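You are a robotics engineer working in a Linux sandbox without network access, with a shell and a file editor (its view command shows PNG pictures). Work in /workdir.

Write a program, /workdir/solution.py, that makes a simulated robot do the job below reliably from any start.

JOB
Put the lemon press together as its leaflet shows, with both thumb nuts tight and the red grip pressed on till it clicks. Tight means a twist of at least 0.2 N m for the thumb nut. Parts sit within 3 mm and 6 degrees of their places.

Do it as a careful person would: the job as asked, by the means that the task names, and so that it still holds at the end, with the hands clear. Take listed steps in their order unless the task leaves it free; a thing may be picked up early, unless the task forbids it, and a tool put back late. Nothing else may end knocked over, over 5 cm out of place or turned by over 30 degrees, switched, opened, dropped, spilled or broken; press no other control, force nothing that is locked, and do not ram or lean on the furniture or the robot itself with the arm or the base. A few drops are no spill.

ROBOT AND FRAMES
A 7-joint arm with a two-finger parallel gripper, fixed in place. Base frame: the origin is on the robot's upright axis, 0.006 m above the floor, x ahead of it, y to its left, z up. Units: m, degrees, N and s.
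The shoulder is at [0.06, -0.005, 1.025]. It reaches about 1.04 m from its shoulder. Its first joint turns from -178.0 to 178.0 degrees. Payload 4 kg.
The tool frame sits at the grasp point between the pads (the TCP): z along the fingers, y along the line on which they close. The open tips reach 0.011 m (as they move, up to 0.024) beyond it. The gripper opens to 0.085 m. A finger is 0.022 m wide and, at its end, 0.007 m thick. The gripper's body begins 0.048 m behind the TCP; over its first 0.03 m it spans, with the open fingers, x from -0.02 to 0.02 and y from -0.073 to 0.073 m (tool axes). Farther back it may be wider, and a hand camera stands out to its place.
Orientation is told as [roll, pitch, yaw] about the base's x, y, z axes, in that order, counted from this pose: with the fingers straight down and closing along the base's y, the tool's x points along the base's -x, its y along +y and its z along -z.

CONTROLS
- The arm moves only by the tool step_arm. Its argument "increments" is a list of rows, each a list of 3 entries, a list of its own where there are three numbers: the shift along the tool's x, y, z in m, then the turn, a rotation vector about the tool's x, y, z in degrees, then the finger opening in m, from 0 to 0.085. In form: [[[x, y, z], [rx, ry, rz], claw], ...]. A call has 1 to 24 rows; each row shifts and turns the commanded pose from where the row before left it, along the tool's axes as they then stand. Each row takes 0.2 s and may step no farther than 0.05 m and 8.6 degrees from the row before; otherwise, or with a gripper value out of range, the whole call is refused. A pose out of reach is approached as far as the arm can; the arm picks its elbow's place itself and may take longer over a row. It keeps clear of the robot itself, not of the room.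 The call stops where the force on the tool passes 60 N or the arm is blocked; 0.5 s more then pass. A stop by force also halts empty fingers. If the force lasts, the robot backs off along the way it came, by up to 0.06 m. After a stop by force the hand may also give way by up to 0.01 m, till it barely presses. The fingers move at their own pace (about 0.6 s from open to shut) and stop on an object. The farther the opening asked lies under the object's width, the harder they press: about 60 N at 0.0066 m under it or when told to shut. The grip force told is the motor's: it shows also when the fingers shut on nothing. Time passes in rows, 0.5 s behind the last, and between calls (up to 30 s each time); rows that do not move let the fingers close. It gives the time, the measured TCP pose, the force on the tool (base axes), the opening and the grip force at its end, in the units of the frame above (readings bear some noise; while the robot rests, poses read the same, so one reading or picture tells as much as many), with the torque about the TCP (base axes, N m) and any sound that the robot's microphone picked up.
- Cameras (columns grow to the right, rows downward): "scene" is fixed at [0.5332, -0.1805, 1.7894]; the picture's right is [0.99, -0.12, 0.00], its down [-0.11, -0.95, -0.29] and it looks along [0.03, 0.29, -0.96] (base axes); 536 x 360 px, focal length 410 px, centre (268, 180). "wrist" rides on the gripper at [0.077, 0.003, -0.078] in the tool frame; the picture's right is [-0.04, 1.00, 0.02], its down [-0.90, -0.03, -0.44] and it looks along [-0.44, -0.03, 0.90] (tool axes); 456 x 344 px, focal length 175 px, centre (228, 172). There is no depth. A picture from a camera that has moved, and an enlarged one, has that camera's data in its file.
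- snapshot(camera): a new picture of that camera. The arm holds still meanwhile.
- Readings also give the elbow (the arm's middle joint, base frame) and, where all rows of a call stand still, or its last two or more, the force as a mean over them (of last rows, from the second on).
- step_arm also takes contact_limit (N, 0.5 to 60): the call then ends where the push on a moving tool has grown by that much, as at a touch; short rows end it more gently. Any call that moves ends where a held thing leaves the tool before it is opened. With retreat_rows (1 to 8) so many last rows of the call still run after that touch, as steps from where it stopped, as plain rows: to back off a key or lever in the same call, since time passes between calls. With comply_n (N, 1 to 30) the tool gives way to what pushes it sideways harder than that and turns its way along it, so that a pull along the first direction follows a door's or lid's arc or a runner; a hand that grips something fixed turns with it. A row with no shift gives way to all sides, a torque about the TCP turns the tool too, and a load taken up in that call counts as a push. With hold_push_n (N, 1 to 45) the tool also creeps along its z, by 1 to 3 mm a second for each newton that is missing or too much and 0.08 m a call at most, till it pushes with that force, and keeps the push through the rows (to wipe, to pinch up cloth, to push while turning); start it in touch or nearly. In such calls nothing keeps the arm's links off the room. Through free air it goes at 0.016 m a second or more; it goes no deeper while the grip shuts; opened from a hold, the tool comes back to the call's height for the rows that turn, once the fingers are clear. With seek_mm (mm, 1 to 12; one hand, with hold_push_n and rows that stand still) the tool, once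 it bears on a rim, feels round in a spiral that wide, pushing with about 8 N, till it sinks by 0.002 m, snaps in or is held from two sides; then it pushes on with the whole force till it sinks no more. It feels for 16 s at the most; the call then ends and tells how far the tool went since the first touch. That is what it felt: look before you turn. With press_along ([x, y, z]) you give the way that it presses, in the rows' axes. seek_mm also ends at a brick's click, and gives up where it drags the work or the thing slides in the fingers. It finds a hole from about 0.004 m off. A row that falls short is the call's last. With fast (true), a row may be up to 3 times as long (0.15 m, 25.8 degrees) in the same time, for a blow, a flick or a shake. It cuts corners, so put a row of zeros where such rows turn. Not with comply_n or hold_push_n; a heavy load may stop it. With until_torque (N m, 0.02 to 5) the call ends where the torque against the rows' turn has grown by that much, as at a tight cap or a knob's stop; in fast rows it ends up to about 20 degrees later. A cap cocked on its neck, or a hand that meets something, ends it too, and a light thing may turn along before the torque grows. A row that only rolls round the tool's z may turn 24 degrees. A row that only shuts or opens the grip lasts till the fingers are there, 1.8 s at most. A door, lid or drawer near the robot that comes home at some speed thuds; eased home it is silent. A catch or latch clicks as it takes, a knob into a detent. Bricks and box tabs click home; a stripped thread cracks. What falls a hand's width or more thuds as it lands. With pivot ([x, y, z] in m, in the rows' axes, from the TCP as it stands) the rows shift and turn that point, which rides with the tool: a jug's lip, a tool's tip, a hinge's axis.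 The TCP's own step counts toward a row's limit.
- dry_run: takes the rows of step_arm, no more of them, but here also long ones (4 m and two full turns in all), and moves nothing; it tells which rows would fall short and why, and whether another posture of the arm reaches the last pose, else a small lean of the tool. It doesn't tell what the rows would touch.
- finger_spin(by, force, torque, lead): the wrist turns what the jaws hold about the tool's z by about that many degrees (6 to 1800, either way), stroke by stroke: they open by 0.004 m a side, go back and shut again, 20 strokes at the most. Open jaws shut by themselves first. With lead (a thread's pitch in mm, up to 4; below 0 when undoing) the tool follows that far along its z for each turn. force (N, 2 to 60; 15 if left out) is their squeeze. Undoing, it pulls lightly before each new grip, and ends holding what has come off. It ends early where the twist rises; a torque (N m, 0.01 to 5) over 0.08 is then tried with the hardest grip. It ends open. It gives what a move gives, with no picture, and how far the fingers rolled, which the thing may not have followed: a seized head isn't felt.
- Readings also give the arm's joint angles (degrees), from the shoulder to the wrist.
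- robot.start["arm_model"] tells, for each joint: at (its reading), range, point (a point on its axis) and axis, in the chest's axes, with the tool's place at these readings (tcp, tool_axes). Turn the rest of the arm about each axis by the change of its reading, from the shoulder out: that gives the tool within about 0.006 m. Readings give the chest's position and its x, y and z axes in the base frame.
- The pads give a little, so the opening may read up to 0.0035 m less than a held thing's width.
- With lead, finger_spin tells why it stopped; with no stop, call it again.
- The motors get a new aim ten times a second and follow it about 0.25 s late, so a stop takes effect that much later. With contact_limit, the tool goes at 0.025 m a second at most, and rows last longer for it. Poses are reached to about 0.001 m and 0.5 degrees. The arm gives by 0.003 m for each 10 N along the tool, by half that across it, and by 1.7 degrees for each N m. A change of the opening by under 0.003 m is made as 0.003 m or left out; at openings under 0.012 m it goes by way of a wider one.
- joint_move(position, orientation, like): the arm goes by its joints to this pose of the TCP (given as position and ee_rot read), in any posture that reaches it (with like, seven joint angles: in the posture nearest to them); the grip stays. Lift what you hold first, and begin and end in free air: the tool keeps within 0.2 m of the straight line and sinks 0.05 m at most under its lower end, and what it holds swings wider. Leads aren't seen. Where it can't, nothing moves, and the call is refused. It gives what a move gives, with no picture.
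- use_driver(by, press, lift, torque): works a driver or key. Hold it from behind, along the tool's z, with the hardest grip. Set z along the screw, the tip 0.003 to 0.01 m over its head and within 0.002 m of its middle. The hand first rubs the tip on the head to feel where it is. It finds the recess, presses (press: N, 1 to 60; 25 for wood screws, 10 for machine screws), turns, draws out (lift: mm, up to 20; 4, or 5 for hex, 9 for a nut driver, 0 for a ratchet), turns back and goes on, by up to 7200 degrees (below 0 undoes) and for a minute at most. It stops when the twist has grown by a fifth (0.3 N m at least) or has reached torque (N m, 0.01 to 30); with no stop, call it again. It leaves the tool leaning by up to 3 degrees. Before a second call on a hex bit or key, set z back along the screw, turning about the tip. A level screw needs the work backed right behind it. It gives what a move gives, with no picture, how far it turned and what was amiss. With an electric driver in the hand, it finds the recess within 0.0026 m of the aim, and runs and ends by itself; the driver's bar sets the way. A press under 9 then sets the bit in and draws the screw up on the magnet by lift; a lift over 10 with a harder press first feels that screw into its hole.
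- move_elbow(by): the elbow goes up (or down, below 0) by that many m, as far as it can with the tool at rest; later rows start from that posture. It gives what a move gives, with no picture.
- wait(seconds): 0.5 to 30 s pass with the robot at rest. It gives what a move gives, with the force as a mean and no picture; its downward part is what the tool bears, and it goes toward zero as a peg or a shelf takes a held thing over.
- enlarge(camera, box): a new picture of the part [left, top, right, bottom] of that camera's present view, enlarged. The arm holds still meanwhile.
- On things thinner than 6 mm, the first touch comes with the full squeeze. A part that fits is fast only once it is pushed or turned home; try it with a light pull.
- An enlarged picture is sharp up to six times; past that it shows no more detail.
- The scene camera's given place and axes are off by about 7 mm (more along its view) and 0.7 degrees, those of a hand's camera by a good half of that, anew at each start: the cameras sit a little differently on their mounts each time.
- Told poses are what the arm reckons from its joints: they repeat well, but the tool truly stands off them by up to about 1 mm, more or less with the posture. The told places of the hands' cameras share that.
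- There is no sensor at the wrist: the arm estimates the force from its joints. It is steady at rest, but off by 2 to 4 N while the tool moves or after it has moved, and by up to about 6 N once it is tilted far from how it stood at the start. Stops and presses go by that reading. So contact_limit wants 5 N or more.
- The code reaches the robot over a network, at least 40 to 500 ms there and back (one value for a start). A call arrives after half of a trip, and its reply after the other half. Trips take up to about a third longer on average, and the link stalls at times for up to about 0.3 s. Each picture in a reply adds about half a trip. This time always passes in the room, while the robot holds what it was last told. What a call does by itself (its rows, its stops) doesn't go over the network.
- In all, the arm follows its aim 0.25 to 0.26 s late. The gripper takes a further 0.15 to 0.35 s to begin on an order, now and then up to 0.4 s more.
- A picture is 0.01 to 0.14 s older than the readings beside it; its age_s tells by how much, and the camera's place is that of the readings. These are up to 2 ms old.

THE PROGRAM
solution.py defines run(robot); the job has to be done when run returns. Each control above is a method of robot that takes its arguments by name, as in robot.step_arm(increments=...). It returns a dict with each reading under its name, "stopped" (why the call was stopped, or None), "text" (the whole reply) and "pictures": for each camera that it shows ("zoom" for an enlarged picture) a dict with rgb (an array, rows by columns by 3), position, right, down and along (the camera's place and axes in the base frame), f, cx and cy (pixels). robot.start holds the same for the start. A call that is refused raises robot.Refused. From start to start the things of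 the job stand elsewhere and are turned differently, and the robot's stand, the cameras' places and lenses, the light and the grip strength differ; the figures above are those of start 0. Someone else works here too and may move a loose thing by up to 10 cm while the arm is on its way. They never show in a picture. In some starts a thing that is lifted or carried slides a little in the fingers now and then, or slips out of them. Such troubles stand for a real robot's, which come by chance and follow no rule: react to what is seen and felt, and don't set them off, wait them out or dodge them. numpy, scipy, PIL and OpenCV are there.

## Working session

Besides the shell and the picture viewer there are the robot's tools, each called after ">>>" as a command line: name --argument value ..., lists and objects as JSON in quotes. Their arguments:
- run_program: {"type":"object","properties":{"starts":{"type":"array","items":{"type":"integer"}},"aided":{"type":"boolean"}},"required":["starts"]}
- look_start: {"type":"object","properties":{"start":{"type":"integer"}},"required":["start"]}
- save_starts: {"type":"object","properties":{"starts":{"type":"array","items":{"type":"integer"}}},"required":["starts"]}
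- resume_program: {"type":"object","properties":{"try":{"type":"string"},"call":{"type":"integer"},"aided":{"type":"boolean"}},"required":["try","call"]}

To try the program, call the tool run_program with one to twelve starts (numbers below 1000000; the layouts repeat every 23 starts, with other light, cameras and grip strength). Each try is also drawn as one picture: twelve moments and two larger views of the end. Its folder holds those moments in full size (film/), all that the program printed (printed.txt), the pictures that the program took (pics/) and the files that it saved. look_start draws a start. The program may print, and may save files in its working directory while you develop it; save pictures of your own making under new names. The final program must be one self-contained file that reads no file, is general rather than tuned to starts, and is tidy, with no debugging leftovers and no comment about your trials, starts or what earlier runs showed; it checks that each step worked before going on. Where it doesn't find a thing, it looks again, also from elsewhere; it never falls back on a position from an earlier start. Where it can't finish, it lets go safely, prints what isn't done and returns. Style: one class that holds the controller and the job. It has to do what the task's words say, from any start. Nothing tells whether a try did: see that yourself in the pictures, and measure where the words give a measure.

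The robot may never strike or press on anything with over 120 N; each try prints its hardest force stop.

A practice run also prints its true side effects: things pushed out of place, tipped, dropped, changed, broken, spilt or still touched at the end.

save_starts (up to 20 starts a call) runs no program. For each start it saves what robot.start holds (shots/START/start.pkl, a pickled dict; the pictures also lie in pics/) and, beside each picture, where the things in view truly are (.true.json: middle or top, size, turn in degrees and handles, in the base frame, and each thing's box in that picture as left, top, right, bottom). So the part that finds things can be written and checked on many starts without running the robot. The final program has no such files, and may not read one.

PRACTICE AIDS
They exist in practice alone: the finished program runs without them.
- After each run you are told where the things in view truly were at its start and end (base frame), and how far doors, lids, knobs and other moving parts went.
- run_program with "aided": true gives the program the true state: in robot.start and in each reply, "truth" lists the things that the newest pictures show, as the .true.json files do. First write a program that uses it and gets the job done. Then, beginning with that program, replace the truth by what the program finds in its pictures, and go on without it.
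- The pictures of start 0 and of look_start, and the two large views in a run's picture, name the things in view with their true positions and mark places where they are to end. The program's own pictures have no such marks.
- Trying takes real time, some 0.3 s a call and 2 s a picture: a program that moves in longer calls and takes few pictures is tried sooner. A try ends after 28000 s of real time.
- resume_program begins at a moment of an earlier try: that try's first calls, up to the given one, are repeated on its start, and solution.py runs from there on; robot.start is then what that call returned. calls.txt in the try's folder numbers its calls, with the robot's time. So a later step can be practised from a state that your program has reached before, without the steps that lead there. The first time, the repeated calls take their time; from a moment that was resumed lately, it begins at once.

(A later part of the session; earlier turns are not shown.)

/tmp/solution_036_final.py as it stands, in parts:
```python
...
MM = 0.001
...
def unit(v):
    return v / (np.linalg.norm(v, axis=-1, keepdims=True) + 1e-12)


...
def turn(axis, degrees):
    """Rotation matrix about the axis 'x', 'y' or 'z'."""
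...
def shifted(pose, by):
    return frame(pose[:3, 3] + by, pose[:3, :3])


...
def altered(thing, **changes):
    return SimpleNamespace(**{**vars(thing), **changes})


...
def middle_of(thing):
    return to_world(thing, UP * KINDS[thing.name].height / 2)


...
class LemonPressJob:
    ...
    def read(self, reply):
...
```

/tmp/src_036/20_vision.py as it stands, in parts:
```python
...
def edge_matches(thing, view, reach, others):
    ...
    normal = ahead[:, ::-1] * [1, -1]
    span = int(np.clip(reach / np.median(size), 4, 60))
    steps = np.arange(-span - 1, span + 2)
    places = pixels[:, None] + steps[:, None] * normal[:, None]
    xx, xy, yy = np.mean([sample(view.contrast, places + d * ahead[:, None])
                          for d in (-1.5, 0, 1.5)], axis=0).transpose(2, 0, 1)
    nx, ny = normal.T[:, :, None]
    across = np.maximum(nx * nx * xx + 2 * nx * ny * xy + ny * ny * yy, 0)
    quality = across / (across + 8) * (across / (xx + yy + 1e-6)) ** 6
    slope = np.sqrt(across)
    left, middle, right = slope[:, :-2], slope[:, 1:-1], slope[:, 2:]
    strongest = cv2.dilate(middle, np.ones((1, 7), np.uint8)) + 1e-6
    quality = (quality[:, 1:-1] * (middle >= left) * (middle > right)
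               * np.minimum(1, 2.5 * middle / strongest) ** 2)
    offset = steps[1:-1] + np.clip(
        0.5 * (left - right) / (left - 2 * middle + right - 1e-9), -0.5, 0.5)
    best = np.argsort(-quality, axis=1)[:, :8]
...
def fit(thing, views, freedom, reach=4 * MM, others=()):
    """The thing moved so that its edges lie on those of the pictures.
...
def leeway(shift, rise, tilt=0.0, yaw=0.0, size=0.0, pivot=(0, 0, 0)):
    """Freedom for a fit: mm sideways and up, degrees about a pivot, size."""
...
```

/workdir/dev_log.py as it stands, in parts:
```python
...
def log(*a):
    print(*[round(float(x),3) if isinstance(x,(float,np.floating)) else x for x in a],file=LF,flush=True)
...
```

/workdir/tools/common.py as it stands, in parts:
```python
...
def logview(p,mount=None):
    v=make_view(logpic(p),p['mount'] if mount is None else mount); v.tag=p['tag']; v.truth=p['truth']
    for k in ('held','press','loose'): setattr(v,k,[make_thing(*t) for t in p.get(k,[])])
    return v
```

View /workdir/pics/m.png

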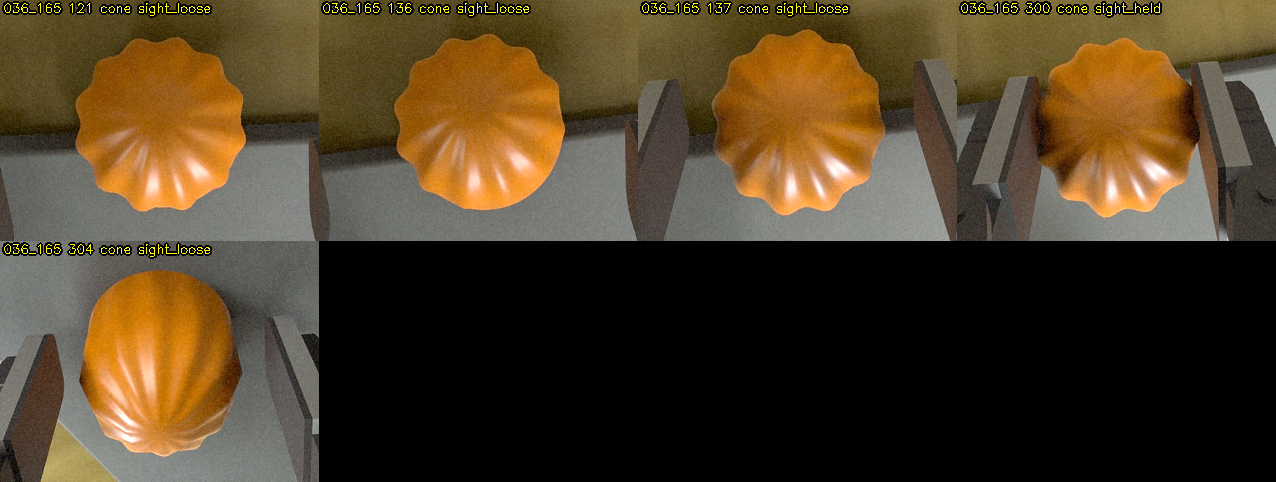

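```bash
cd /workdir && cat src/10_shapes.py src/15_parts.py; cat tools/common.py
```

```text
# ------------------------------------------------------------------ shapes

def arc(x, y, radius, start=0.0, end=360.0):
    """Points of an arc in mm; a falling angle makes the rim of a hole."""
    angles = np.radians(np.linspace(start, end, 40))
    return np.c_[x + radius * np.cos(angles), y + radius * np.sin(angles)]


def turned(profile, x=0.0, outline=1.0):
    """Solid of revolution about an upright axis at x.

    The profile lists (radius, height, mark) in mm, outward along the foot and
    then up. The mark tells how clearly that rim shows as a line, and outline
    the same for the solid's silhouette.
    """
    profile = np.array(profile, float)
    corners, centre = profile[:, :2] * MM, np.array([x * MM, 0, 0])
    sides = np.roll(corners, -1, 0) - corners
    normals = unit(sides[:, ::-1] * [1, -1])

    def round_axis(radius, spacing, least):
        count = max(least, int(2 * np.pi * radius / spacing))
        angles = np.arange(count) * 2 * np.pi / count
        return np.c_[np.cos(angles), np.sin(angles), np.zeros(count)]

    rims, flanks, skin = [], [], []
    for i, (radius, height) in enumerate(corners):
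        if radius > 0:
            out = round_axis(radius, 2.5 * MM, 24)
            faces = [out * n[0] + UP * n[1] for n in normals[[i - 1, i]]]
            rims.append(np.c_[
                centre + out * radius + UP * height, np.cross(UP, out),
                faces[0], faces[1],
                np.tile([profile[i, 2], outline], (len(out), 1))])
        length = np.linalg.norm(sides[i])
        if radius + abs(sides[i, 0]) == 0:
            continue
        count = int(np.ceil(length / (3 * MM)))
        for share in (np.arange(count) + 0.5) / count:
            r, z = corners[i] + share * sides[i]
            flanks.append([centre[0], 0, z, r, *normals[i], outline])
            out = round_axis(r, 5 * MM, 6)
            skin.append(np.c_[centre + out * r + UP * z,
                              out * normals[i, 0] + UP * normals[i, 1]])

    def hides(points, eye):
        """Which points have a face of the solid between them and the eye."""
        start = (points - centre)[:, None]
        ray = (eye - points)[:, None]
        nr, nz = normals.T
        level = (corners * normals).sum(1) - nz * start[..., 2]
        slope = -nz * ray[..., 2]
        a = nr ** 2 * (ray[..., :2] ** 2).sum(-1) - slope ** 2 + 1e-18
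        b = nr ** 2 * (start * ray)[..., :2].sum(-1) - level * slope
        c = nr ** 2 * (start[..., :2] ** 2).sum(-1) - level ** 2
        square = b * b - a * c
        root = np.sqrt(np.maximum(square, 0))
        hidden = np.zeros(len(points), bool)
        for t in ((root - b) / a, (-root - b) / a):
            hit = start + t[..., None] * ray
            dr = np.hypot(hit[..., 0], hit[..., 1]) - corners[:, 0]
            dz = hit[..., 2] - corners[:, 1]
            along = (dr * sides[:, 0] + dz * sides[:, 1]) / (sides ** 2).sum(1)
            hidden |= ((t > 0) & (t < 1) & (along >= 0) & (along <= 1)
                       & (abs(dr * nr + dz * nz) < 1e-6)).any(1)
        return hidden

    return SimpleNamespace(rims=np.vstack(rims), flanks=np.array(flanks),
                           skin=np.vstack(skin), hides=hides)


def plate(loops, low, high):
    """Flat solid between two heights; its loops have it on their left."""
    rims, skin = [], []
    for loop in loops:
        loop = np.vstack([loop, loop[:1]])
        run = np.r_[0, np.cumsum(np.linalg.norm(np.diff(loop, axis=0), axis=1))]
        marks = np.linspace(0, run[-1], max(20, int(run[-1] / 3)), False)
        before, at, after = (
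            np.c_[np.interp((marks + d) % run[-1], run, loop[:, 0]),
                  np.interp((marks + d) % run[-1], run, loop[:, 1]),
                  0 * marks] * MM for d in (-0.5, 0, 0.5))
        along = unit(after - before)
        out = np.cross(along, UP)
        for height, side, mark in ((low, -1, 0.6), (high, 1, 1.0)):
            rims.append(np.c_[
                at + UP * height * MM, along, out,
                np.tile([0, 0, side, mark, mark], (len(at), 1))])
            skin.append(np.c_[at + UP * (height - side) * MM, out][::2])
    reach, fine = np.abs(np.vstack(loops)).max() + 1, 5
    size = int(2 * reach * fine)
    face = cv2.fillPoly(
        np.zeros((size, size), np.uint8),
        [np.round((loop + reach) * fine).astype(np.int32) for loop in loops], 1)
    rows, columns = np.nonzero(face[::4 * fine, ::4 * fine])
    skin.append(np.c_[(np.c_[columns, rows] * 4 - reach) * MM,
                      np.tile([high * MM, 0, 0, 1], (len(rows), 1))])

    def hides(points, eye):
        ray = eye - points
        levels = np.linspace(low + 1, high, 4)[:, None] * MM
        t = (levels - points[:, 2]) / (ray[:, 2] + 1e-12)
        hit = (points + t[..., None] * ray)[..., :2] / MM
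        cell = np.clip(np.round((hit + reach) * fine), 0, size - 1).astype(int)
        inside = face[cell[..., 1], cell[..., 0]] > 0
        return (inside & (t > 0) & (t < 1)).any(0)

    return SimpleNamespace(rims=np.vstack(rims), flanks=np.zeros((0, 7)),
                           skin=np.vstack(skin), hides=hides)


def wires(lines):
    """Lines, each by its two ends in mm, that show from the side of +x."""
    rims = np.array([np.r_[a + share * (b - a), unit(b - a), 1, 0, 0, 1, 0, 0, 1, 1]
                     for a, b in np.array(lines) * MM
                     for share in np.linspace(0.15, 0.85, 8)])
    return SimpleNamespace(rims=rims, flanks=np.zeros((0, 7)), skin=rims[:, :6],
                           hides=lambda points, eye: np.zeros(len(points), bool))


def joined(*solids):
    return SimpleNamespace(
        rims=np.vstack([s.rims for s in solids]),
        flanks=np.vstack([s.flanks for s in solids]),
        skin=np.vstack([s.skin for s in solids]),
        hides=lambda points, eye: np.any(
            [s.hides(points, eye) for s in solids], axis=0))


def bar(span, width, boss, bore, hole, height):
    """Bar with a round boss in the middle and a hole for each rod."""
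    neck = np.degrees(np.arcsin(width / boss))
    half = np.vstack([arc(span, 0, width, -90, 90),
                      arc(0, 0, boss, neck, 180 - neck)])
    holes = [arc(x, 0, radius, 360, 0)
             for x, radius in ((0, bore), (span, hole), (-span, hole))]
    return plate([np.vstack([half, -half])] + holes, 0, height)


def edges_seen(solid, eye):
    """Points, directions and weights of the lines that an eye sees."""
    rims = solid.rims
    sight = eye - rims[:, :3]
    first = (sight * rims[:, 6:9]).sum(1) > 0
    second = (sight * rims[:, 9:12]).sum(1) > 0
    weight = np.where(first != second, rims[:, 12:].max(1), rims[:, 12] * first)
    weight *= np.clip(4 * abs(unit(sight)[:, 2]), 0.2, 1)   # edge-on, rims merge
    lines = [np.c_[rims[:, :6], unit(rims[:, 6:9] + rims[:, 9:12]), weight]]
    centre = solid.flanks[:, :3]
    radius, nr, nz, mark = solid.flanks[:, 3:].T[:, :, None]
    sight = eye - centre
    cos = (nr * radius - nz * sight[:, 2:]) / (
        nr * np.linalg.norm(sight[:, :2], axis=1, keepdims=True) + 1e-12)
    for side in (-1, 1):
        angle = (np.arctan2(sight[:, 1:2], sight[:, :1])
                 + side * np.arccos(np.clip(cos, -1, 1)))
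        out = np.c_[np.cos(angle), np.sin(angle), 0 * angle]
        lines.append(np.c_[centre + out * radius, UP * nr - out * nz,
                           out * nr + UP * nz, mark * (abs(cos) < 0.95)])
    lines = np.vstack(lines)
    lines = lines[lines[:, 9] > 0]
    lines = lines[~solid.hides(lines[:, :3] + 0.2 * MM * lines[:, 6:9], eye)]
    return lines[:, :3], lines[:, 3:6], lines[:, 9]


# ------------------------------------------------------------------- parts
# Lengths are those of the drawing in mm; the real parts share one scale.

ROD_X, ROD_TOP = 68.0, 191.0
USUAL_SCALE = 0.96


def rod(x, foot):
    return turned([(0, foot, 0), (3.75, foot, 0), (3.75, 177.9, 0),
                   (3.93, 178, 1), (3.93, 188, 0), (2.85, ROD_TOP, 1),
                   (0, ROD_TOP, 0)], x)


def base_plate():
    corners = [arc(x * 65.8, y * 26, 28.5, 90 * i, 90 * i + 90)
               for i, (x, y) in enumerate([(1, 1), (-1, 1), (-1, -1), (1, -1)])]
    ring = turned([(26.1, 18, 0.4), (30.7, 18, 0.4), (30.7, 23, 0.6),
                   (27.5, 23, 0.6)], outline=0.6)
    return joined(plate([np.vstack(corners)], 3, 16.3), ring)


def sleeve(radius, height, outline):
    return turned([(5.4, 0, 0.5), (radius, 0, outline), (radius, height, 1),
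                   (5.4, height, 0.5), (4.35, height - 1.15, 1),
                   (4.35, 1.15, 1)], outline=outline)


def thumb_nut():
    angles = np.radians(np.arange(0, 360, 5.0))
    lobes = (14.39 + 0.62 * np.cos(6 * angles)) * [np.cos(angles), np.sin(angles)]
    hole = 4.56 * np.c_[np.cos(angles), -np.sin(angles)][::12]
    collar = turned([(0, 1.2, 0), (4.1, 1.2, 1), (5.3, 0, 0.7), (7.8, 0, 0.7),
                     (7.8, 5, 0.3), (0, 5, 0)], outline=0.5)
    return joined(plate([lobes.T, hole], 5, 16), collar)


def kind(solid, height, colour, **more):
    """A kind of part. Its looks repeat after period degrees, or it is round.
    It stands at one of its tilts, or lies at a fallen one."""
    return SimpleNamespace(**{
        "solid": solid, "height": height * MM, "colour": colour, "count": 1,
        "period": 0, "tilts": (0,), "fallen": (), "rough": 0.2 * MM,
        "least_lean": 2, **more})


# hue and its spread in degrees, least and most saturation, most lightness
COLOURS = {"yellow": (48, 12, 0.4, 1, 9), "orange": (28, 8, 0.65, 1, 9),
           "red": (2, 8, 0.55, 1, 9), "brass": (40, 12, 0.5, 1, 9),
           "black": (0, 180, 0, 0.42, 0.62), "steel": (0, 180, 0, 0.6, 9),
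           "white": (0, 180, 0, 0.4, 9)}
KINDS = {       # the largest first, as they are searched for
    "base": kind(joined(base_plate(), rod(-ROD_X, 18), rod(ROD_X, 18)),
                 ROD_TOP, "yellow", period=180),
    "ring bridge": kind(bar(ROD_X, 14, 38, 26, 4.55, 7.8), 8, "yellow",
                        period=180),
    "crossbar": kind(bar(ROD_X, 11.7, 18.75, 10.3, 4.65, 9.7), 10, "black",
                     period=180),
    "pip strainer": kind(
        turned([(0, 0, 0), (25, 0, 1), (25, 6, 0), (38.15, 6, 1),
                (39.15, 24, 1), (36.7, 24, 0.5), (35.2, 9.9, 0.2),
                (4, 9.9, 0.3), (4, 18.1, 0.3), (1.7, 21, 0.3), (0, 21, 0)]),
        24, "white", fallen=(180,)),
    "domed plunger": kind(
        turned([(0, 38, 0), (30.2, 25.7, 0.5), (30.2, 0, 1), (33.5, 0, 0.2),
                (33.5, 27, 1), (20.2, 43, 0), (6, 45.2, 0.5), (6, 108.5, 1),
                (4.8, 109.8, 1), (3, 109.8, 0.3), (3, 117.6, 1), (1.4, 120, 1),
                (0, 120, 0)], outline=0.5), 120, "steel", fallen=(108,)),
    "steel beaker": kind(
        turned([(0, 0, 0), (24.9, 0, 0.2), (27.35, 50.3, 1), (26, 50.3, 1),
                (23.4, 1.7, 0.3), (0, 1.7, 0)], outline=0.2), 52, "steel",
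        fallen=(87, 180)),
    "palm grip": kind(
        turned([(0, 10, 0), (3.4, 10, 0), (3.4, 0, 1), (10.8, 0, 1), (18.8, 8, 0),
                (21.1, 13, 0), (21.1, 19, 0), (20.3, 23.8, 0), (15.8, 27.9, 0),
                (8, 29.3, 0), (0, 30, 0)]), 30, "red", tilts=(0, 47),
        fallen=(90, 180), rough=0.3 * MM, least_lean=12),
    "reamer cone": kind(
        turned([(0, 11, 0), (4.5, 11, 0), (4.5, 0, 1), (22.2, 0, 1), (21.9, 8.2, 0),
                (21, 16.4, 0), (18.8, 24.6, 0), (12.7, 31.7, 0), (5.1, 35.8, 0),
                (0, 37.6, 0)]), 37.6, "orange", fallen=(90, 180), rough=0.5 * MM,
        least_lean=10),
    "guide bush": kind(
        turned([(6.55, 0, 0.5), (9.5, 0, 0.5), (9.5, 10, 0), (14, 10, 1),
                (14, 20, 1), (7, 20, 0.5), (6.55, 19.4, 1)]), 20, "brass",
        fallen=(66, 90, 180)),
    "thumb nut": kind(thumb_nut(), 16, "black", count=2, period=60,
                      fallen=(90, 180)),
    "short sleeve": kind(sleeve(9.35, 60, 1), 60, "black", count=2,
                         fallen=(90,)),
    "long sleeve": kind(sleeve(8, 82, 0.25), 82, "steel", count=2,
                        fallen=(90,)),
}
REVERSIBLE = ("short sleeve", "long sleeve")
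FASTENED = ("thumb nut", "palm grip")
ANY_PITCH = range(-70, 71, 10)


def hold(width, height, bite, **more):
    """How a part is held: its width there, and the point of its axis that
    lies by bite behind the finger tips and by out toward the camera. It may be
    let go by one of its drops above its seat, where a rod, peg or stem already
    guides it."""
    return SimpleNamespace(**{
        "width": width * MM, "height": height * MM, "bite": bite * MM, "out": 0,
        "endwise": False, "pitches": range(-40, 51, 10), "squeeze": 7 * MM,
        "drops": (0,), **more})


def by_ends(length, bite):
    return hold(length, length / 2, bite, endwise=True, pitches=(0, 180))


HOLDS = {   # the one for fitting a part first, then those for moving a fallen one
    "steel beaker": [hold(53.6, 46, 9, squeeze=4.5 * MM), by_ends(51, -12)],
    "short sleeve": [hold(18.7, 51, 8, pitches=ANY_PITCH, drops=(0, 30, 66)),
                     by_ends(60, 0)],
    "ring bridge": [hold(76, 4, 6, pitches=range(-20, 31, 10)),
                    hold(28, 4, 6, out=50 * MM)],
    "pip strainer": [hold(78.2, 21, 9, squeeze=4.5 * MM)],
    "reamer cone": [hold(44, 9, 4, drops=(0, 3, 6)), by_ends(37, 5)],
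    "domed plunger": [hold(11.9, 88, 14, pitches=ANY_PITCH), by_ends(44, -10)],
    "long sleeve": [hold(16, 70, 11, pitches=ANY_PITCH), by_ends(82, 0)],
    "crossbar": [hold(37.8, 5, 6.5, pitches=range(-20, 31, 10)),
                 hold(23.4, 5, 6.5, out=50 * MM)],
    "guide bush": [hold(28, 16, 3.5, drops=(0, 2, 4, 6)), by_ends(20, 1)],
    "thumb nut": [hold(29, 11, 6, pitches=(0,), squeeze=9 * MM), by_ends(16, 1)],
    "palm grip": [hold(42, 16, 8), by_ends(30, 5)]}


def step(name, side, entry, caught, foot, guides=()):
    """A step of the leaflet, by the heights of the part's foot: at entry it
    meets its guides (the rods, unless parts are named), below caught they hold
    it safely, and at foot it is home."""
    return SimpleNamespace(name=name, x=side * ROD_X * MM, entry=entry * MM,
                           caught=caught * MM, foot=foot * MM, guides=guides)


STEPS = [
    step("short sleeve", -1, ROD_TOP, 170, 18),
    step("short sleeve", 1, ROD_TOP, 170, 18),
    step("steel beaker", 0, 23, 20.5, 18, ["base"]),
    step("ring bridge", 0, ROD_TOP, 170, 78),
    step("pip strainer", 0, 86, 82.5, 80, ["ring bridge"]),
    step("reamer cone", 0, 101, 97.5, 90, ["pip strainer"]),
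    step("domed plunger", 0, 104, 94, 90, ["pip strainer"]),
    step("long sleeve", -1, ROD_TOP, 170, 86),
    step("long sleeve", 1, ROD_TOP, 170, 86),
    step("crossbar", 0, 199, 183, 168),
    step("guide bush", 0, 199, 175.5, 168, ["domed plunger", "crossbar"]),
    step("thumb nut", -1, ROD_TOP, 189, 178),
    step("thumb nut", 1, ROD_TOP, 189, 178),
    step("palm grip", 0, 210, 205, 199, ["domed plunger"])]
ROD_TIP = rod(0, 172)
FEELING = [turn("z", 137.5 * i) @ [0.65 * MM * np.sqrt(max(i - 1, 0)), 0, 0]
           for i in range(12)]      # a spiral of aims round a seat
THREAD_LEAD = 1.25 * MM
NUT_SEATED = 0.17   # N m of twist that tell that a nut has met the crossbar
NUT_TIGHT = 0.45    # 0.2 N m and room for the error of the wrist's reading
NUT_SLACK = 12 * MM
PORTION, MOST_PORTIONS = 12, 120    # a nut's last degrees are turned in portions


def make_thing(name, pose, scale):
    return SimpleNamespace(name=name, solid=KINDS[name].solid, pose=pose,
                           scale=scale, rough=KINDS[name].rough, aside=False,
                           hold=0)


def altered(thing, **changes):
    return SimpleNamespace(**{**vars(thing), **changes})


def to_world(thing, points):
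    return apply(thing.pose, np.asarray(points) * thing.scale)


def to_local(thing, points):
    return apply(inv(thing.pose), points) / thing.scale


def skin_of(thing):
    return to_world(thing, thing.solid.skin[:, :3])


def middle_of(thing):
    return to_world(thing, UP * KINDS[thing.name].height / 2)


def hold_of(part):
    return HOLDS[part.name][part.hold]


def width_of(part):
    return hold_of(part).width * part.scale


def resting_tilts(part):
    """The tilts at which a part may be set down: upright, as it lay, or turned
    up part of the way, from where it tips onto a face."""
    tilt = lean(part.pose)
    if hold_of(part).endwise:
        return [tilt, -tilt]
    tilts = [] if part.name in REVERSIBLE else list(range(10, min(int(tilt), 111), 10))
    return [0] + [side * each for each in tilts + [tilt] if each > 8
                  for side in (1, -1)]


def swung(thing, axes, pivot=None):
    """The thing turned further by these axes, about a pivot or its middle."""
    pivot = middle_of(thing) if pivot is None else pivot
    return altered(thing, pose=frame(pivot - axes @ pivot, axes) @ thing.pose)


import glob,pickle,sys,os
os.environ.setdefault('OPENBLAS_NUM_THREADS','1')
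exec(compile(''.join(open(f).read() for f in sorted(glob.glob(os.environ.get('SRC','/workdir/src')+'/*.py'))),'ALL','exec'))
_mv=make_view
def make_view(p,m): return _mv({'load':[],**p},m)
np.set_printoptions(suppress=True,linewidth=170,precision=4)
def oldviews(run,mount):
    L=pickle.load(open(run+'/log.pkl','rb'))
    out=[]
    for v in L:
        v=dict(v,tool=frame(v['tp'],v['tR']),opening=.085); w=make_view(v,np.array(mount)*1e-3); w.tag=v['tag']; w.truth=v['truth']; out.append(w)
    return out
def draw(things,view,sc=1.0,others=(),gain=True,crop=None,size=300):
    im=view.rgb[:,:,::-1].astype(np.float32)
    if gain: im=255*np.clip(im/np.percentile(im,99.5),0,1)**.7
    im=im.astype(np.uint8); o=np.zeros(2)
    if crop is not None:
        u=project(view,to_world(crop,crop.solid.skin[:,:3]))[0]; u=np.clip(u,0,im.shape[1::-1]); h=max((u.max(0)-u.min(0)).max()*.65,12); o=(u.max(0)+u.min(0))/2-h; sc=size/2/h
        im=cv2.warpAffine(im,np.array([[sc,0,(.5-o[0])*sc-.5],[0,sc,(.5-o[1])*sc-.5]]),(size,size),flags=cv2.INTER_CUBIC)
    else: im=cv2.resize(im,None,fx=sc,fy=sc,interpolation=cv2.INTER_CUBIC)
    for t in things:
        m=edge_matches(t,view,1*MM,others)
        if m is None: continue
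        ok=(m.quality*np.exp(-.5*(m.offset/np.hypot(.6*m.size,t.rough)[:,None])**2)).max(1)
        for p,k in zip(m.pixels,ok):
            q=np.round((p+.5-o)*sc-.5).astype(int); cv2.rectangle(im,tuple(map(int,q)),tuple(map(int,q+(1 if im.shape[0]>400 else 0))),(0,255,0) if k>.35 else (255,0,255),-1)
    return im
def mosaic(ims,cols,out='/workdir/pics/m.png'):
    H=max(i.shape[0] for i in ims); W=max(i.shape[1] for i in ims)
    m=np.zeros(((len(ims)+cols-1)//cols*H,cols*W,3),np.uint8)
    for k,i in enumerate(ims): m[k//cols*H:k//cols*H+i.shape[0],k%cols*W:k%cols*W+i.shape[1]]=i
    cv2.imwrite(out,m)
def label(im,s):
    cv2.putText(im,s,(3,12),0,0.42,(0,0,0),3); cv2.putText(im,s,(3,12),0,0.42,(0,255,255),1); return im
def shapefit(build,par,free,groups,iters=5,rough=.2*MM,fd=None):
    """groups: list of (pose, views, scale); fits shape params `free` and each group's xyz+yaw"""
    par=dict(par); fd=leeway(4,4,0,3) if fd is None else fd
    T=[SimpleNamespace(solid=build(SimpleNamespace(**par)),pose=g[0],scale=g[2],rough=rough) for g in groups]
    T=[fit(t,g[1],fd,4*MM) for t,g in zip(T,groups)]; p0=np.array([par[k] for k in free],float); nf=len(fd)
    for it in range(iters):
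        sg=max(rough*1.2,1.2*MM*.55**it); obs=[]
        for gi,(t,g) in enumerate(zip(T,groups)):
            for v in g[1]:
                m=edge_matches(t,v,3*sg,())
                if m is None: continue
                w=m.quality*np.exp(-.5*(m.offset/sg)**2); k=w.argmax(1); i=np.arange(len(k)); ok=w[i,k]>.15
                obs.append((gi,v,(m.pixels+m.normal*(m.offset[i,k]/m.size)[:,None])[ok],m.pixels[ok],m.normal[ok],np.sqrt(w[i,k]*m.weight)[ok],m.size[ok]))
        def state(x):
            q=dict(par); q.update({k:par[k]+d for k,d in zip(free,x)}); S=build(SimpleNamespace(**q)); out=[]
            for gi,t in enumerate(T):
                c=x[len(free)+nf*gi:][:nf]@fd/4
                out.append(SimpleNamespace(solid=S,pose=frame(t.pose[:3,3]+c[:3],spin(c[3:6])@t.pose[:3,:3]),scale=t.scale,rough=rough))
            return q,out
        def res(x):
            q,TT=state(x); r=[(np.array([q[k] for k in free])-p0)*.15,x[len(free):]*.05]
            for gi,v,u,u0,n,w,sz in obs:
                t=TT[gi]; P,A,W=edges_seen(t.solid,to_local(t,v.eye)); pp=project(v,to_world(t,P))[0]; a=unit(project(v,to_world(t,P+A*1e-4))[0]-pp)
                j=cKDTree(pp).query(u0,k=6)[1]; nn=a[j][...,::-1]*[1,-1]; d=((pp[j]-u0[:,None])*nn).sum(2); cs=(nn*n[:,None]).sum(2)
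                b=(abs(d)+.1*np.linalg.norm(pp[j]-u0[:,None],axis=2)+20*(1-abs(cs))).argmin(1); i=np.arange(len(b))
                d=(d*np.sign(cs))[i,b]*sz/MM; d[abs(d)>.25]=0
                r.append(w*(d-((u-u0)*n).sum(1)*sz/MM))
            return np.concatenate(r)
        x=np.zeros(len(free)+nf*len(T)); r0=res(x)
        J=np.array([(res(x+.1*e)-r0)/.1 for e in np.eye(len(x))]).T
        x=-np.linalg.lstsq(J,r0,rcond=None)[0]; par,T=state(x)
    T=[fit(t,g[1],fd,1*MM) for t,g in zip(T,groups)]
    print({k:round(float(par[k]),2) for k in free},'rms %.2f'%np.sqrt(np.mean(r0**2)),[(t.pose[:3,3].round(4).tolist(),round(float(t.support),2)) for t in T])
    return par,T
SURVEYS=['/workdir/runs/007_start0','/workdir/runs/006_start24']+['/workdir/runs/007_start%d'%i for i in range(2,12)]
REL=[1,.965,.9856,.9715,.9912,.9658,1.0062,.9453,.9965,.9453,.9839,.9537]
def survey(i):
    run=SURVEYS[i]; L=pickle.load(open(run+'/log.pkl','rb')); m,P=pickle.load(open(run+'/cal.pkl','rb'))
    V=[make_view(p,m) for p in L]
    for v,p in zip(V,L): v.tag=p['tag']
    return V,P,truethings(alltruth(L),.977*REL[i])
def truethings(truth,s):
    T=[]
    for n,ts in truth.items():
        n=n.replace('lemon press ','')
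        if n in KINDS:
            for t in ts:
                h=KINDS[n].height*s; th=make_thing(n,frame([*t['centre'][:2],(t['centre'][2]-h/2+t['foot_top_z'][0]+t['foot_top_z'][1]-h)/3],turn('z',t['yaw'])),s); th.tilt=t['tilt']; th.t=t; T.append(th)
    return T
def alltruth(L):
    tr={}
    for p in L:
        for n,ts in p['truth'].items():
            if len(ts)>=len(tr.get(n,[])): tr[n]=ts
    return tr
def loadlog(run):
    if not os.path.exists(run): run=glob.glob('/workdir/runs/*'+run.replace('_','_start'))[0]
    return pickle.load(open(run+'/log.pkl','rb'))
def logpic(p): return dict(p,rgb=cv2.imdecode(p['rgb'],1)) if p['rgb'].ndim<3 else p
def logview(p,mount=None):
    v=make_view(logpic(p),p['mount'] if mount is None else mount); v.tag=p['tag']; v.truth=p['truth']
    for k in ('held','press','loose'): setattr(v,k,[make_thing(*t) for t in p.get(k,[])])
    return v
```

```bash
cd /workdir && cat src/00_head.py | sed -n 1,60p; cat src/24_search.py; grep -n "rough" src/*.py | grep -v "^src/24"
```

```text
"""Assembles the lemon press in the order of its leaflet.

The hand camera is calibrated on a first survey of the table. Every part is
then found and measured by fitting the edges of its model to the pictures: on
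the table, in the fingers, and once more in its seat.
"""
import contextlib
import functools
import itertools
from types import SimpleNamespace

import cv2
import numpy as np
from numpy.linalg import inv
from scipy.linalg import eigvalsh
from scipy.sparse import coo_matrix
from scipy.sparse.csgraph import connected_components
from scipy.spatial import cKDTree
from scipy.spatial.transform import Rotation

MM = 0.001
UP = np.array([0.0, 0.0, 1.0])
LEVEL = np.array([1.0, 1.0, 0.0])
WORK_HEIGHTS = (0.66, 1.05)     # the table and all on it are sought in between
TABLE_HEIGHTS = np.arange(0.68, 0.81, 0.008)
BOARD, RAIL, PEG = 0.0115, 0.019, 0.03      # their heights over the table
SEEN = 0.25     # the share of its edges that has to show of a thing
STILL_ROWS = 2  # let the arm come to rest after a fast move
MOST_ACTIONS = 18   # takes, puts and checks that one step of the leaflet gets
MOST_LOOKS = 3      # at a spot that shows a part which then can't be had


def require(condition, setback):
    if not condition:
        raise RuntimeError(setback)


# ---------------------------------------------------------------- geometry

def unit(v):
    return v / (np.linalg.norm(v, axis=-1, keepdims=True) + 1e-12)


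def wrap(degrees, period=360.0):
    return (degrees + period / 2) % period - period / 2


def turn(axis, degrees):
    """Rotation matrix about the axis 'x', 'y' or 'z'."""
    i, j = {"x": (1, 2), "y": (2, 0), "z": (0, 1)}[axis]
    cos, sin = np.cos(np.radians(degrees)), np.sin(np.radians(degrees))
    axes = np.eye(3)
    axes[i, i], axes[i, j], axes[j, i], axes[j, j] = cos, -sin, sin, cos
    return axes


def spin(vector):
    """Rotation matrix of a rotation vector in radians."""
    return Rotation.from_rotvec(vector).as_matrix()

# ------------------------------------------------------------------ search

WAYS = 8    # directions that edges are sorted into


def worth_of_pixels(view):
    """How much each pixel counts: the more, the more steeply it looks down."""
    height, width = view.rgb.shape[:2]
    coarse = np.mgrid[4:width:8, 4:height:8].T
    rays = ray_of(view, coarse.reshape(-1, 2))
    counts = in_sight(view, view.eye + 0.4 * rays) * np.maximum(-rays[:, 2], 0) ** 3
    return cv2.resize(counts.reshape(coarse.shape[:2]).astype(np.float32),
                      (width, height))[..., None]


def level_edges(view, slack):
    """Per pixel, how strong an edge lies near it in each level direction, and
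    how much that pixel counts, both in percent."""
    xx, xy, yy = view.contrast.transpose(2, 0, 1)
    power = np.hypot(xx - yy, 2 * xy)
    angle = 0.5 * np.arctan2(2 * xy, xx - yy)
    pixels = np.dstack(np.meshgrid(*map(np.arange, power.shape[::-1])))
    normal = np.dstack([np.cos(angle), np.sin(angle)])
    plane = np.dstack([normal, -(normal * (pixels - view.centre)).sum(2) / view.f])
    plane = plane @ view.axes
    off = (np.arctan2(plane[..., 1:2], plane[..., :1])
           - np.arange(WAYS) * np.pi / WAYS).astype(np.float32)
    ridge = power / (cv2.dilate(power, np.ones((5, 5), np.uint8)) + 1e-6)
    strength = power / (power + 25) * np.minimum(1, 1.6 * ridge)
    size = 2 * int(slack * view.f / 0.4 + 0.5) + 1
    edges = cv2.dilate(strength[..., None] * np.cos(off) ** 8,
                       cv2.getStructuringElement(cv2.MORPH_ELLIPSE, (size, size)))
    edges = cv2.GaussianBlur(edges, (0, 0), 0.3 * size)
    edges -= 0.5 * np.roll(edges, WAYS // 2, 2)
    counts = worth_of_pixels(view)
    return np.round(100 * np.dstack([edges * counts, counts])).astype(np.int8)


def from_above(space, images, height):
    """The weighted mean of one image for each view of a space, as cast on a
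    level plane. Their last channels are the weights, in percent."""
    total = np.zeros((space.size, space.size, images[0].shape[2]), np.int16)
    for view, image in zip(space.views, images):
        lens = np.c_[view.f * np.eye(3, 2), np.r_[view.centre, 1]]
        plane = np.c_[space.cell * np.eye(3, 2), np.r_[space.corner, height] - view.eye]
        total += cv2.warpPerspective(
            image, lens @ view.axes @ plane, total.shape[:2],
            flags=cv2.INTER_NEAREST | cv2.WARP_INVERSE_MAP)
    share = total[..., :-1] * (np.float32(100) / (total[..., -1:] + 40))
    return share.transpose(2, 0, 1).astype(np.int8, order="C")


def edge_space(views, centre, half, cell):
    """A square of the table, seen from above in level slices.

    An edge that truly lies at a slice's height shows there in all the views.
    """
    square = SimpleNamespace(views=views, corner=centre[:2] - half,
                             size=int(2 * half / cell), cell=cell)
    edges = [level_edges(view, 0.6 * cell) for view in views]
    return altered(square, layer=functools.lru_cache(None)(
        lambda index: from_above(square, edges, 2 * cell * index)))


def match_everywhere(space, thing):
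    """How well the thing's top view fits at each place of the space."""
    points, along, weight = lines_of(thing, 3 * UP)
    weight = weight * (along[:, :2] ** 2).sum(1) ** 2
    chosen = np.searchsorted(np.cumsum(weight) / weight.sum(),
                             (np.arange(64) + 0.5) / 64)
    ways = np.round(np.arctan2(along[:, 0], -along[:, 1]) / np.pi * WAYS) % WAYS
    cells = np.c_[np.round(points / space.cell / [1, 1, 2]), ways].astype(int)
    pad, size = abs(cells[:, :2]).max(), space.size
    total = np.zeros((size + 2 * pad,) * 2, np.int16)
    for x, y, level, way in cells[chosen]:
        total[pad - y:, pad - x:][:size, :size] += space.layer(level)[way]
    return total[pad:-pad, pad:-pad] / np.float32(6400)


def resting(thing, floor):
    sunk = floor - skin_of(thing)[:, 2].min()
    return altered(thing, pose=shifted(thing.pose, UP * sunk))


def proposals(space, name, scale, floors, tilt=0, yaws=range(0, 180, 3)):
    """The likeliest places and attitudes of a kind of thing, the best first."""
    model = make_thing(name, frame(), scale)
    attitudes = [resting(swung(model, turn("z", yaw) @ turn("y", tilt)), floor)
                 for floor in floors for yaw in yaws]
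    best = np.zeros((space.size,) * 2, np.float32)
    which = np.zeros(best.shape, int)
    for index, thing in enumerate(attitudes):
        score = match_everywhere(space, thing)
        which[score > best] = index
        best = np.maximum(best, score)
    for _ in range(60):
        _, score, _, spot = cv2.minMaxLoc(best)
        thing = attitudes[which[spot[::-1]]]
        place = np.r_[space.corner + np.array(spot) * space.cell, 0]
        yield altered(thing, pose=shifted(thing.pose, place), score=score)
        cv2.circle(best, spot, int(0.012 / space.cell), 0, -1)


def colour_error(tones, name):
    """How far the tones of an image lie outside the colour of a kind of part."""
    hue, saturation, value = cv2.split(
        cv2.cvtColor(np.float32(tones), cv2.COLOR_RGB2HSV))
    usual, spread, palest, deepest, lightest = COLOURS[KINDS[name].colour]
    return (np.maximum(abs(wrap(hue - usual)) - spread, 0) / 100 + np.max(
        [palest - saturation, saturation - deepest, value - lightest], 0, initial=0))


def off_colour(thing, views):
    """How far the thing's colour in the views lies outside that of its kind."""
    points = skin_of(thing)
    normals = thing.solid.skin[:, 3:] @ thing.pose[:3, :3].T
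    tones = [np.zeros((1, 3))]
    for view in views:
        seen = (unit(view.eye - points) * normals).sum(1) > 0.4
        seen[seen] = in_sight(view, points[seen], [thing])
        if seen.any():
            pixels = project(view, points[seen])[0]
            tones.append(sample(view.rgb, pixels[None])[0] / view.white)
    return colour_error([[np.median(np.vstack(tones), axis=0)]], thing.name).item()


def odd_spots(space, name, height, known):
    """Places where something unknown that has a kind's colour stands out from
    the ground, the plainest first."""
    images = []
    for view in space.views:
        ground = cv2.medianBlur(view.rgb, 2 * int(0.12 * view.f) + 1) + 0.0
        odd = (view.rgb - ground) / (ground + 30)
        odd = {"steel": odd, "black": -odd}.get(KINDS[name].colour, abs(odd))
        odd = odd.max(2).clip(0, 1) - 4 * colour_error(view.rgb / view.white, name)
        counts = 100 * worth_of_pixels(view)[..., 0]
        for thing in known:
            outline = project(view, skin_of(thing))[0].clip(-3000, 3000)
            cv2.fillConvexPoly(counts, cv2.convexHull(np.int32(outline)), 0)
        counts = cv2.erode(counts, None, iterations=3)
        images.append(np.dstack([odd.clip(0) * counts, counts]).astype(np.int8))
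    odd = cv2.GaussianBlur(np.float32(from_above(space, images, height)[0]),
                           (0, 0), 0.01 / space.cell)
    cells = np.mgrid[:space.size, :space.size].T
    places = space.corner + cells * space.cell
    odd *= abs(np.linalg.norm(places - SHOULDER[:2], axis=2) - 0.65) < 0.35
    odd *= np.exp(-4 * np.square(cells / space.size - 0.5).sum(2))
    while odd.max() > 2:
        spot = cv2.minMaxLoc(odd)[3]
        yield np.r_[places[spot[::-1]], height]
        cv2.circle(odd, spot, int(0.05 / space.cell), 0, -1)


def overlap(a, b):
    """Whether two finds take up the same room."""
    def mostly_within(inner, outer):
        skin = skin_of(outer).astype(np.float32)
        hull = cv2.convexHull(skin[:, :2].copy())
        inside = [cv2.pointPolygonTest(hull, (x, y), False) > 0
                  and skin[:, 2].min() - 0.01 < z < skin[:, 2].max() + 0.01
                  for x, y, z in skin_of(inner)[::5]]
        return np.mean(inside) > 0.35

    return (np.linalg.norm(middle_of(a) - middle_of(b)) < 0.2
            and (mostly_within(a, b) or mostly_within(b, a)))


def best_fit(guesses, views, freedom, reach=4 * MM, others=()):
    return max((fit(guess, views, freedom, reach, others) for guess in guesses),
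               key=lambda found: found.support)


def yawed(thing):
    """Guesses that cover the ways in which a lobed thing may be turned."""
    return [altered(thing, pose=thing.pose @ frame(axes=turn("z", yaw)))
            for yaw in ((0, -20, 20) if KINDS[thing.name].period == 60 else (0,))]


def rocked(thing):
    """Guesses that cover the ways in which a rounded thing may stand."""
    tilts = KINDS[thing.name].tilts[1:]
    upright = swung(thing, spin(swing(thing.pose[:3, 2], UP)))
    return [thing] + [upright] * len(tilts) + [
        swung(upright, turn("z", yaw) @ turn("y", tilt))
        for tilt in tilts for yaw in range(0, 360, 45)]


def overturned(thing):
    """Guesses that have a thing the other way up, with much the same outline."""
    if 180 not in KINDS[thing.name].fallen:
        return []
    return [swung(thing, spin(np.pi * thing.pose[:3, 0]), to_world(thing, UP * height))
            for height in (KINDS[thing.name].height / 2, HOLDS[thing.name][0].height)]


def measure(thing, views, others=()):
    """A thing fitted to the views: upright, unless it plainly leans."""
    pivot = middle_of(thing) - thing.pose[:3, 3]
    leaning = best_fit(yawed(thing), views, leeway(3, 4, 10, 10, pivot=pivot),
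                       5 * MM, others)
    if lean(leaning.pose) > 20:
        return leaning
    upright = fit(swung(leaning, spin(swing(leaning.pose[:3, 2], UP))), views,
                  leeway(3, 3, 0, 5 * bool(KINDS[thing.name].period)),
                  4 * MM, others)
    plain = (lean(leaning.pose) > KINDS[thing.name].least_lean
             and leaning.support > upright.support + 0.04)
    return leaning if plain else upright


def attitude_of(thing, views, others):
    """A thing measured in that one of its attitudes which the views show."""
    best = max((measure(guess, views, others) for guess in rocked(thing)),
               key=lambda found: found.support)
    fits = [best] + [measure(guess, views, others) for guess in overturned(best)]
    return max(fits, key=lambda found: (found.support > SEEN,
                                        found.odds + 2 * found.pose[2, 2]))


def find_base(space, scale, floors):
    """The base that fits the views best, with its size."""
    guesses = itertools.islice(proposals(space, "base", scale, floors), 5)
    base = best_fit([altered(guess, rough=0.5 * MM) for guess in guesses],
                    space.views, leeway(4, 6, 0, 4, 0.03), 8 * MM)
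    return fit(make_thing("base", base.pose, base.scale), space.views,
               leeway(2, 2, 0, 2, 0.02))


def candidates(space, name, scale, floors, tilt, known):
    """Proposals that are not among the known things, each fitted and judged."""
    sectors = ([range(0, 180, 3)] if KINDS[name].period == 180
               else np.arange(0, 360, 10).reshape(4, -1) if tilt % 180 else [[0]])
    guesses, found = [], []
    for yaws in sectors[:2] if name in REVERSIBLE else sectors:
        fresh = (thing for thing in proposals(space, name, scale, floors, tilt, yaws)
                 if not any(overlap(thing, other) for other in known))
        guesses += itertools.islice(fresh, 4 if len(sectors) > 1 else 6)
    for guess in guesses:
        thing = measure(altered(guess, rough=0.6 * MM), space.views)
        sunk = min(floors) - skin_of(thing)[:, 2].min()
        thing.merit = ((thing.support + 2 * thing.weakest) / 3
                       * min(1, thing.evidence / 25)
                       - off_colour(thing, space.views)
                       - 20 * max(sunk - 4 * MM, -sunk - PEG, 0))
        found.append(altered(thing, rough=guess.rough))
    return found


def spots_amid(space, things, table):
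    """Places of the table amid the things: x, y and how strong the strongest
    edge near each is, be it of a board, a peg or a part."""
    levels = np.round((table + np.linspace(0, PEG, 4)) / space.cell / 2)
    edges = np.max([space.layer(int(level)) for level in levels], (0, 1))
    size = int(0.05 / space.cell)
    edges = cv2.dilate(edges.astype(np.float32) / 100,
                       cv2.getStructuringElement(cv2.MORPH_ELLIPSE, (size, size)))
    cells = [(thing.pose[:2, 3] - space.corner) / space.cell for thing in things]
    amid = cv2.fillConvexPoly(np.zeros(edges.shape, np.uint8),
                              cv2.convexHull(np.int32(cells)), 1)
    rows, columns = 5 * np.array(np.nonzero(amid[::5, ::5]))
    return np.c_[space.corner + np.c_[columns, rows] * space.cell,
                 edges[rows, columns]]


src/15_parts.py:42:        "period": 0, "tilts": (0,), "fallen": (), "rough": 0.2 * MM,
src/15_parts.py:76:        fallen=(90, 180), rough=0.3 * MM, least_lean=12),
src/15_parts.py:80:                (0, 37.6, 0)]), 37.6, "orange", fallen=(90, 180), rough=0.5 * MM,
src/15_parts.py:165:                           scale=scale, rough=KINDS[name].rough, aside=False,
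src/20_vision.py:149:        sharp = np.hypot(0.6 * size, thing.rough)
src/22_calibrate.py:109:                           rough=0.15 * MM)
src/55_find.py:4:        """The base's bearing, roughly, from wide views of the robot's front."""
src/55_find.py:127:            found = fit(altered(part, rough=0.6 * MM), space.views,
src/60_work.py:339:            raise RuntimeError("so held, it can't be brought to its seat")
```

```bash
cd /workdir && cat dev_log.py | head -70; cat > /tmp/c1.py <<'E'
import re,glob,os
src=''.join(open(f).read() for f in sorted(glob.glob('/workdir/src/*.py')))
exec(open('/workdir/tools/common.py').read())
import pickle
out=[]
for run in sorted(glob.glob('/workdir/runs/036_*')+glob.glob('/workdir/runs/031_*')):
    L=pickle.load(open(run+'/log.pkl','rb'))
    for i,p in enumerate(L):
        if p['tag'].startswith('cone sight_loose') or p['tag'].startswith('cone sight_held') or p['tag'].startswith('cone check') or p['tag'].startswith('cone inspect'):
            out.append((os.path.basename(run),i,p))
    del L
pickle.dump(out,open('/tmp/cones.pkl','wb')); print(len(out)); print(out[0][2].keys()); print(out[0][2]['truth'].get('reamer cone'))
E
python3 /tmp/c1.py
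```

```text
import pickle, time, sys, traceback
np.set_printoptions(suppress=True,linewidth=200,precision=2)
LOG=[]; TRUTH={}; LF=open('log.txt','w'); T0=time.time(); CUR=[None]
def log(*a):
    print(*[round(float(x),3) if isinstance(x,(float,np.floating)) else x for x in a],file=LF,flush=True)
def vs_truth(b):
    ts=TRUTH.get(b.name.replace('base','lemon press base'))
    if not (ts and b.solid is KINDS[b.name].solid): return ''
    c=middle_of(b); t=min(ts,key=lambda t:np.linalg.norm(c-t['centre'])); return f"vs truth {((c-t['centre'])/MM).round(1)} tilt {t['tilt']}"
def spy_fit(name):
    inner=globals()[name]
    def outer(a,*args,**k):
        f=sys._getframe(1); top='self' in f.f_locals; f=f.f_back if f.f_code.co_name[0]=='<' else f
        if top and name=='best_fit': a=list(a)
        b=inner(a,*args,**k)
        if top:
            if name=='best_fit': a=a[len(a)>3]
            R=CUR[0].tool[:3,:3] if f.f_code.co_name=='sight_held' else np.eye(3)
            log(f"  {f.f_code.co_name}.{name} {a.name if a.solid is KINDS[a.name].solid else 'rod'} p{len(LOG)-1} d={((b.pose-a.pose)[:3,3]@R/MM).round(1)} r={np.degrees(rotvec(b.pose[:3,:3]@a.pose[:3,:3].T)@R).round(1)} lean {lean(b.pose):.0f} sup {b.support:.2f} weak {b.weakest:.2f} ev {b.evidence:.0f}",vs_truth(b))
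        return b
    globals()[name]=outer
for _n in ('fit','best_fit','measure'): spy_fit(_n)
_mbp=mount_by_pads
def mount_by_pads(p,m):
    n=_mbp(p,m); log('  mount',(m/MM).round(1),'pads add',((n-m)/MM).round(1)); return n
class Spy:
    def __init__(s,robot):
        s.robot=robot; s.start=robot.start; s.Refused=robot.Refused; s.n=0; s.note(robot.start)
    def note(s,r):
        if r.get('truth'):
            d={}
            for t in r['truth']: d.setdefault(t['name'],[]).append(t)
            for n,ts in d.items():
                old=TRUTH.get(n,[])
                if len(ts)==1 and len(old)==2:
                    ts=ts+[max(old,key=lambda o:np.linalg.norm(np.subtract(o['centre'],ts[0]['centre'])))]
                TRUTH[n]=ts
    def __getattr__(s,name):
        def call(**k):
            s.n+=1; r=getattr(s.robot,name)(**k); s.note(r)
            if 'position' in r:
                f=sys._getframe(1); st=[]; j=CUR[0]; aim=j.aim
                while f and f.f_code.co_name!='run': st.append(f.f_code.co_name); f=f.f_back
                ex={a:b for a,b in r.items() if (a in ('stopped','heard') or 'reach' in a) and b}
                e=inv(aim)@frame(r['position'],Rotation.from_euler('xyz',r['ee_rot'],degrees=True).as_matrix()@DOWN)
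                log(f"#{s.n} t{r['time']:.0f} {'<'.join([x for x in st if x not in ('follow','move','outer')][:2])} n{len(k.get('increments',[]))} {(np.array(r['position'])/MM).round(1)} e{(aim[:3,:3]@e[:3,3]/MM).round(1)} {np.degrees(np.linalg.norm(rotvec(e[:3,:3]))):.1f} F{np.round(r['contact_force']).astype(int)} o{r['opening']/MM:.1f} g{r['grasp_force']:.0f}",*(['T',r['torque'][2],'w',r['joint angles'][6]] if 'roll' in st else [np.round(r['joint angles']).astype(int)] if st[1] in ('travel','unwind','raise_elbow') or name=='joint_move' else []),ex or '')
            return r
        return call
def wrap_method(name,before=None,after=None):
    inner=getattr(LemonPressJob,name)
    def outer(self,*a,**k):
        if before: before(self,*a)
        try: r=inner(self,*a,**k)
        except Exception as e:
            if name=='advance': log('!!!!!',a[0].name,repr(e))
            raise
        if after: after(self,r,*a)
        return r
    setattr(LemonPressJob,name,outer)
S_=lambda ts:[(t.name,t.pose.copy(),t.scale) for t in ts if t]
def _after_picture(self,p,*a):
    f=sys._getframe(2)
    while f.f_code.co_name in ('view','<listcomp>','outer'): f=f.f_back
    q=dict(p,rgb=cv2.imencode('.png',np.ascontiguousarray(p['rgb'],np.uint8))[1],tag=f'{getattr(self,"tag","")} {f.f_code.co_name}'.strip(),n=self.robot.n,mount=self.mount.copy(),truth=dict(TRUTH),held=S_(self.in_hand()),press=S_(self.press()),loose=S_(self.loose)); del q['load']; LOG.append(q)
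STATES={}
def _before_advance(self,st):
    if getattr(self,'st',None) is not st: self.st=st; self.tag=st.name.split()[-1]; log('=====',st.name,'cpu',int(time.process_time()))
    STATES[self.robot.n]=dict(aim=self.aim,claw=self.claw,mount=self.mount,table=self.table,spots=self.spots.copy(),lens=dict(self.lens,rgb=None),press=S_(self.press()),loose=S_(self.loose),held=S_([self.held]),aside=self.held and self.held.aside,strayed=S_([self.strayed]),leaflet=self.leaflet and (self.leaflet.pose,self.leaflet.solid.skin),step=STEPS.index(st))
167
dict_keys(['position', 'right', 'down', 'along', 'f', 'cx', 'cy', 'age_s', 'rgb', 'tool', 'opening', 'tag', 'n', 'mount', 'truth', 'held', 'press', 'loose'])
[{'name': 'reamer cone', 'centre': [0.666, 0.064, 0.777], 'size': [0.042, 0.042, 0.037], 'yaw': -150.0, 'tilt': 0, 'foot_top_z': [0.758, 0.795]}]
```

```bash
cd /workdir && rm -rf /tmp/sx && cp -r src /tmp/sx && sed -i 's/(xx + yy + 1e-6)) \*\* 6/(xx + yy + 1e-6)) ** EXP[0]/' /tmp/sx/20_vision.py && cat > /tmp/c2.py <<'E'
import os; os.environ['SRC']='/tmp/sx'
exec(open('/workdir/tools/common.py').read())
EXP=[6]
C=pickle.load(open('/tmp/cones.pkl','rb'))
rows=[]
for run,i,p in C:
    if 'sight' not in p['tag']: continue
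    v=logview(p); c=[t for t in v.held+v.loose if t.name=='reamer cone']
    if not c: continue
    c=c[0]; ang=np.degrees(np.arccos(unit(v.eye-middle_of(c))@c.pose[:3,2]))
    r=[ang]
    for e,ro in ((6,.5),(2,.5),(1,.5),(2,.8),(1,.8)):
        EXP[0]=e; t=altered(c,rough=ro*MM)
        f=fit(t,[v],leeway(1.5,.7),3*MM)
        if e==6: f0=f
        junk=[fit(altered(t,pose=shifted(t.pose,turn('z',a)@[d,0,0])),[v],leeway(1.5,.7),3*MM).support for d in (.009,.02) for a in range(0,360,90)]
        r+=[f.support,max(junk),np.linalg.norm((f.pose-f0.pose)[:3,3])/MM]
    rows.append(r)
R=np.array(rows)
for lo,hi in ((0,10),(10,20),(20,30),(30,45),(45,60),(60,100)):
    s=R[(R[:,0]>=lo)&(R[:,0]<hi)]
    if len(s): print(lo,hi,len(s),' | '.join(f'{s[:,1+3*k].min():.2f} {np.median(s[:,1+3*k]):.2f} j{s[:,2+3*k].max():.2f} d{s[:,3+3*k].max():.2f}' for k in range(5)))
E
python3 /tmp/c2.py
```

```text
0 10 10 0.19 0.25 j0.13 d0.00 | 0.33 0.38 j0.18 d0.19 | 0.40 0.44 j0.22 d0.18 | 0.40 0.46 j0.21 d0.28 | 0.48 0.53 j0.25 d0.31
20 30 18 0.49 0.58 j0.20 d0.00 | 0.62 0.69 j0.31 d0.05 | 0.66 0.73 j0.33 d0.05 | 0.66 0.73 j0.32 d0.08 | 0.71 0.77 j0.37 d0.09
30 45 63 0.04 0.65 j0.29 d0.00 | 0.08 0.75 j0.39 d0.07 | 0.11 0.78 j0.42 d0.07 | 0.09 0.79 j0.43 d0.12 | 0.12 0.83 j0.48 d0.15
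```

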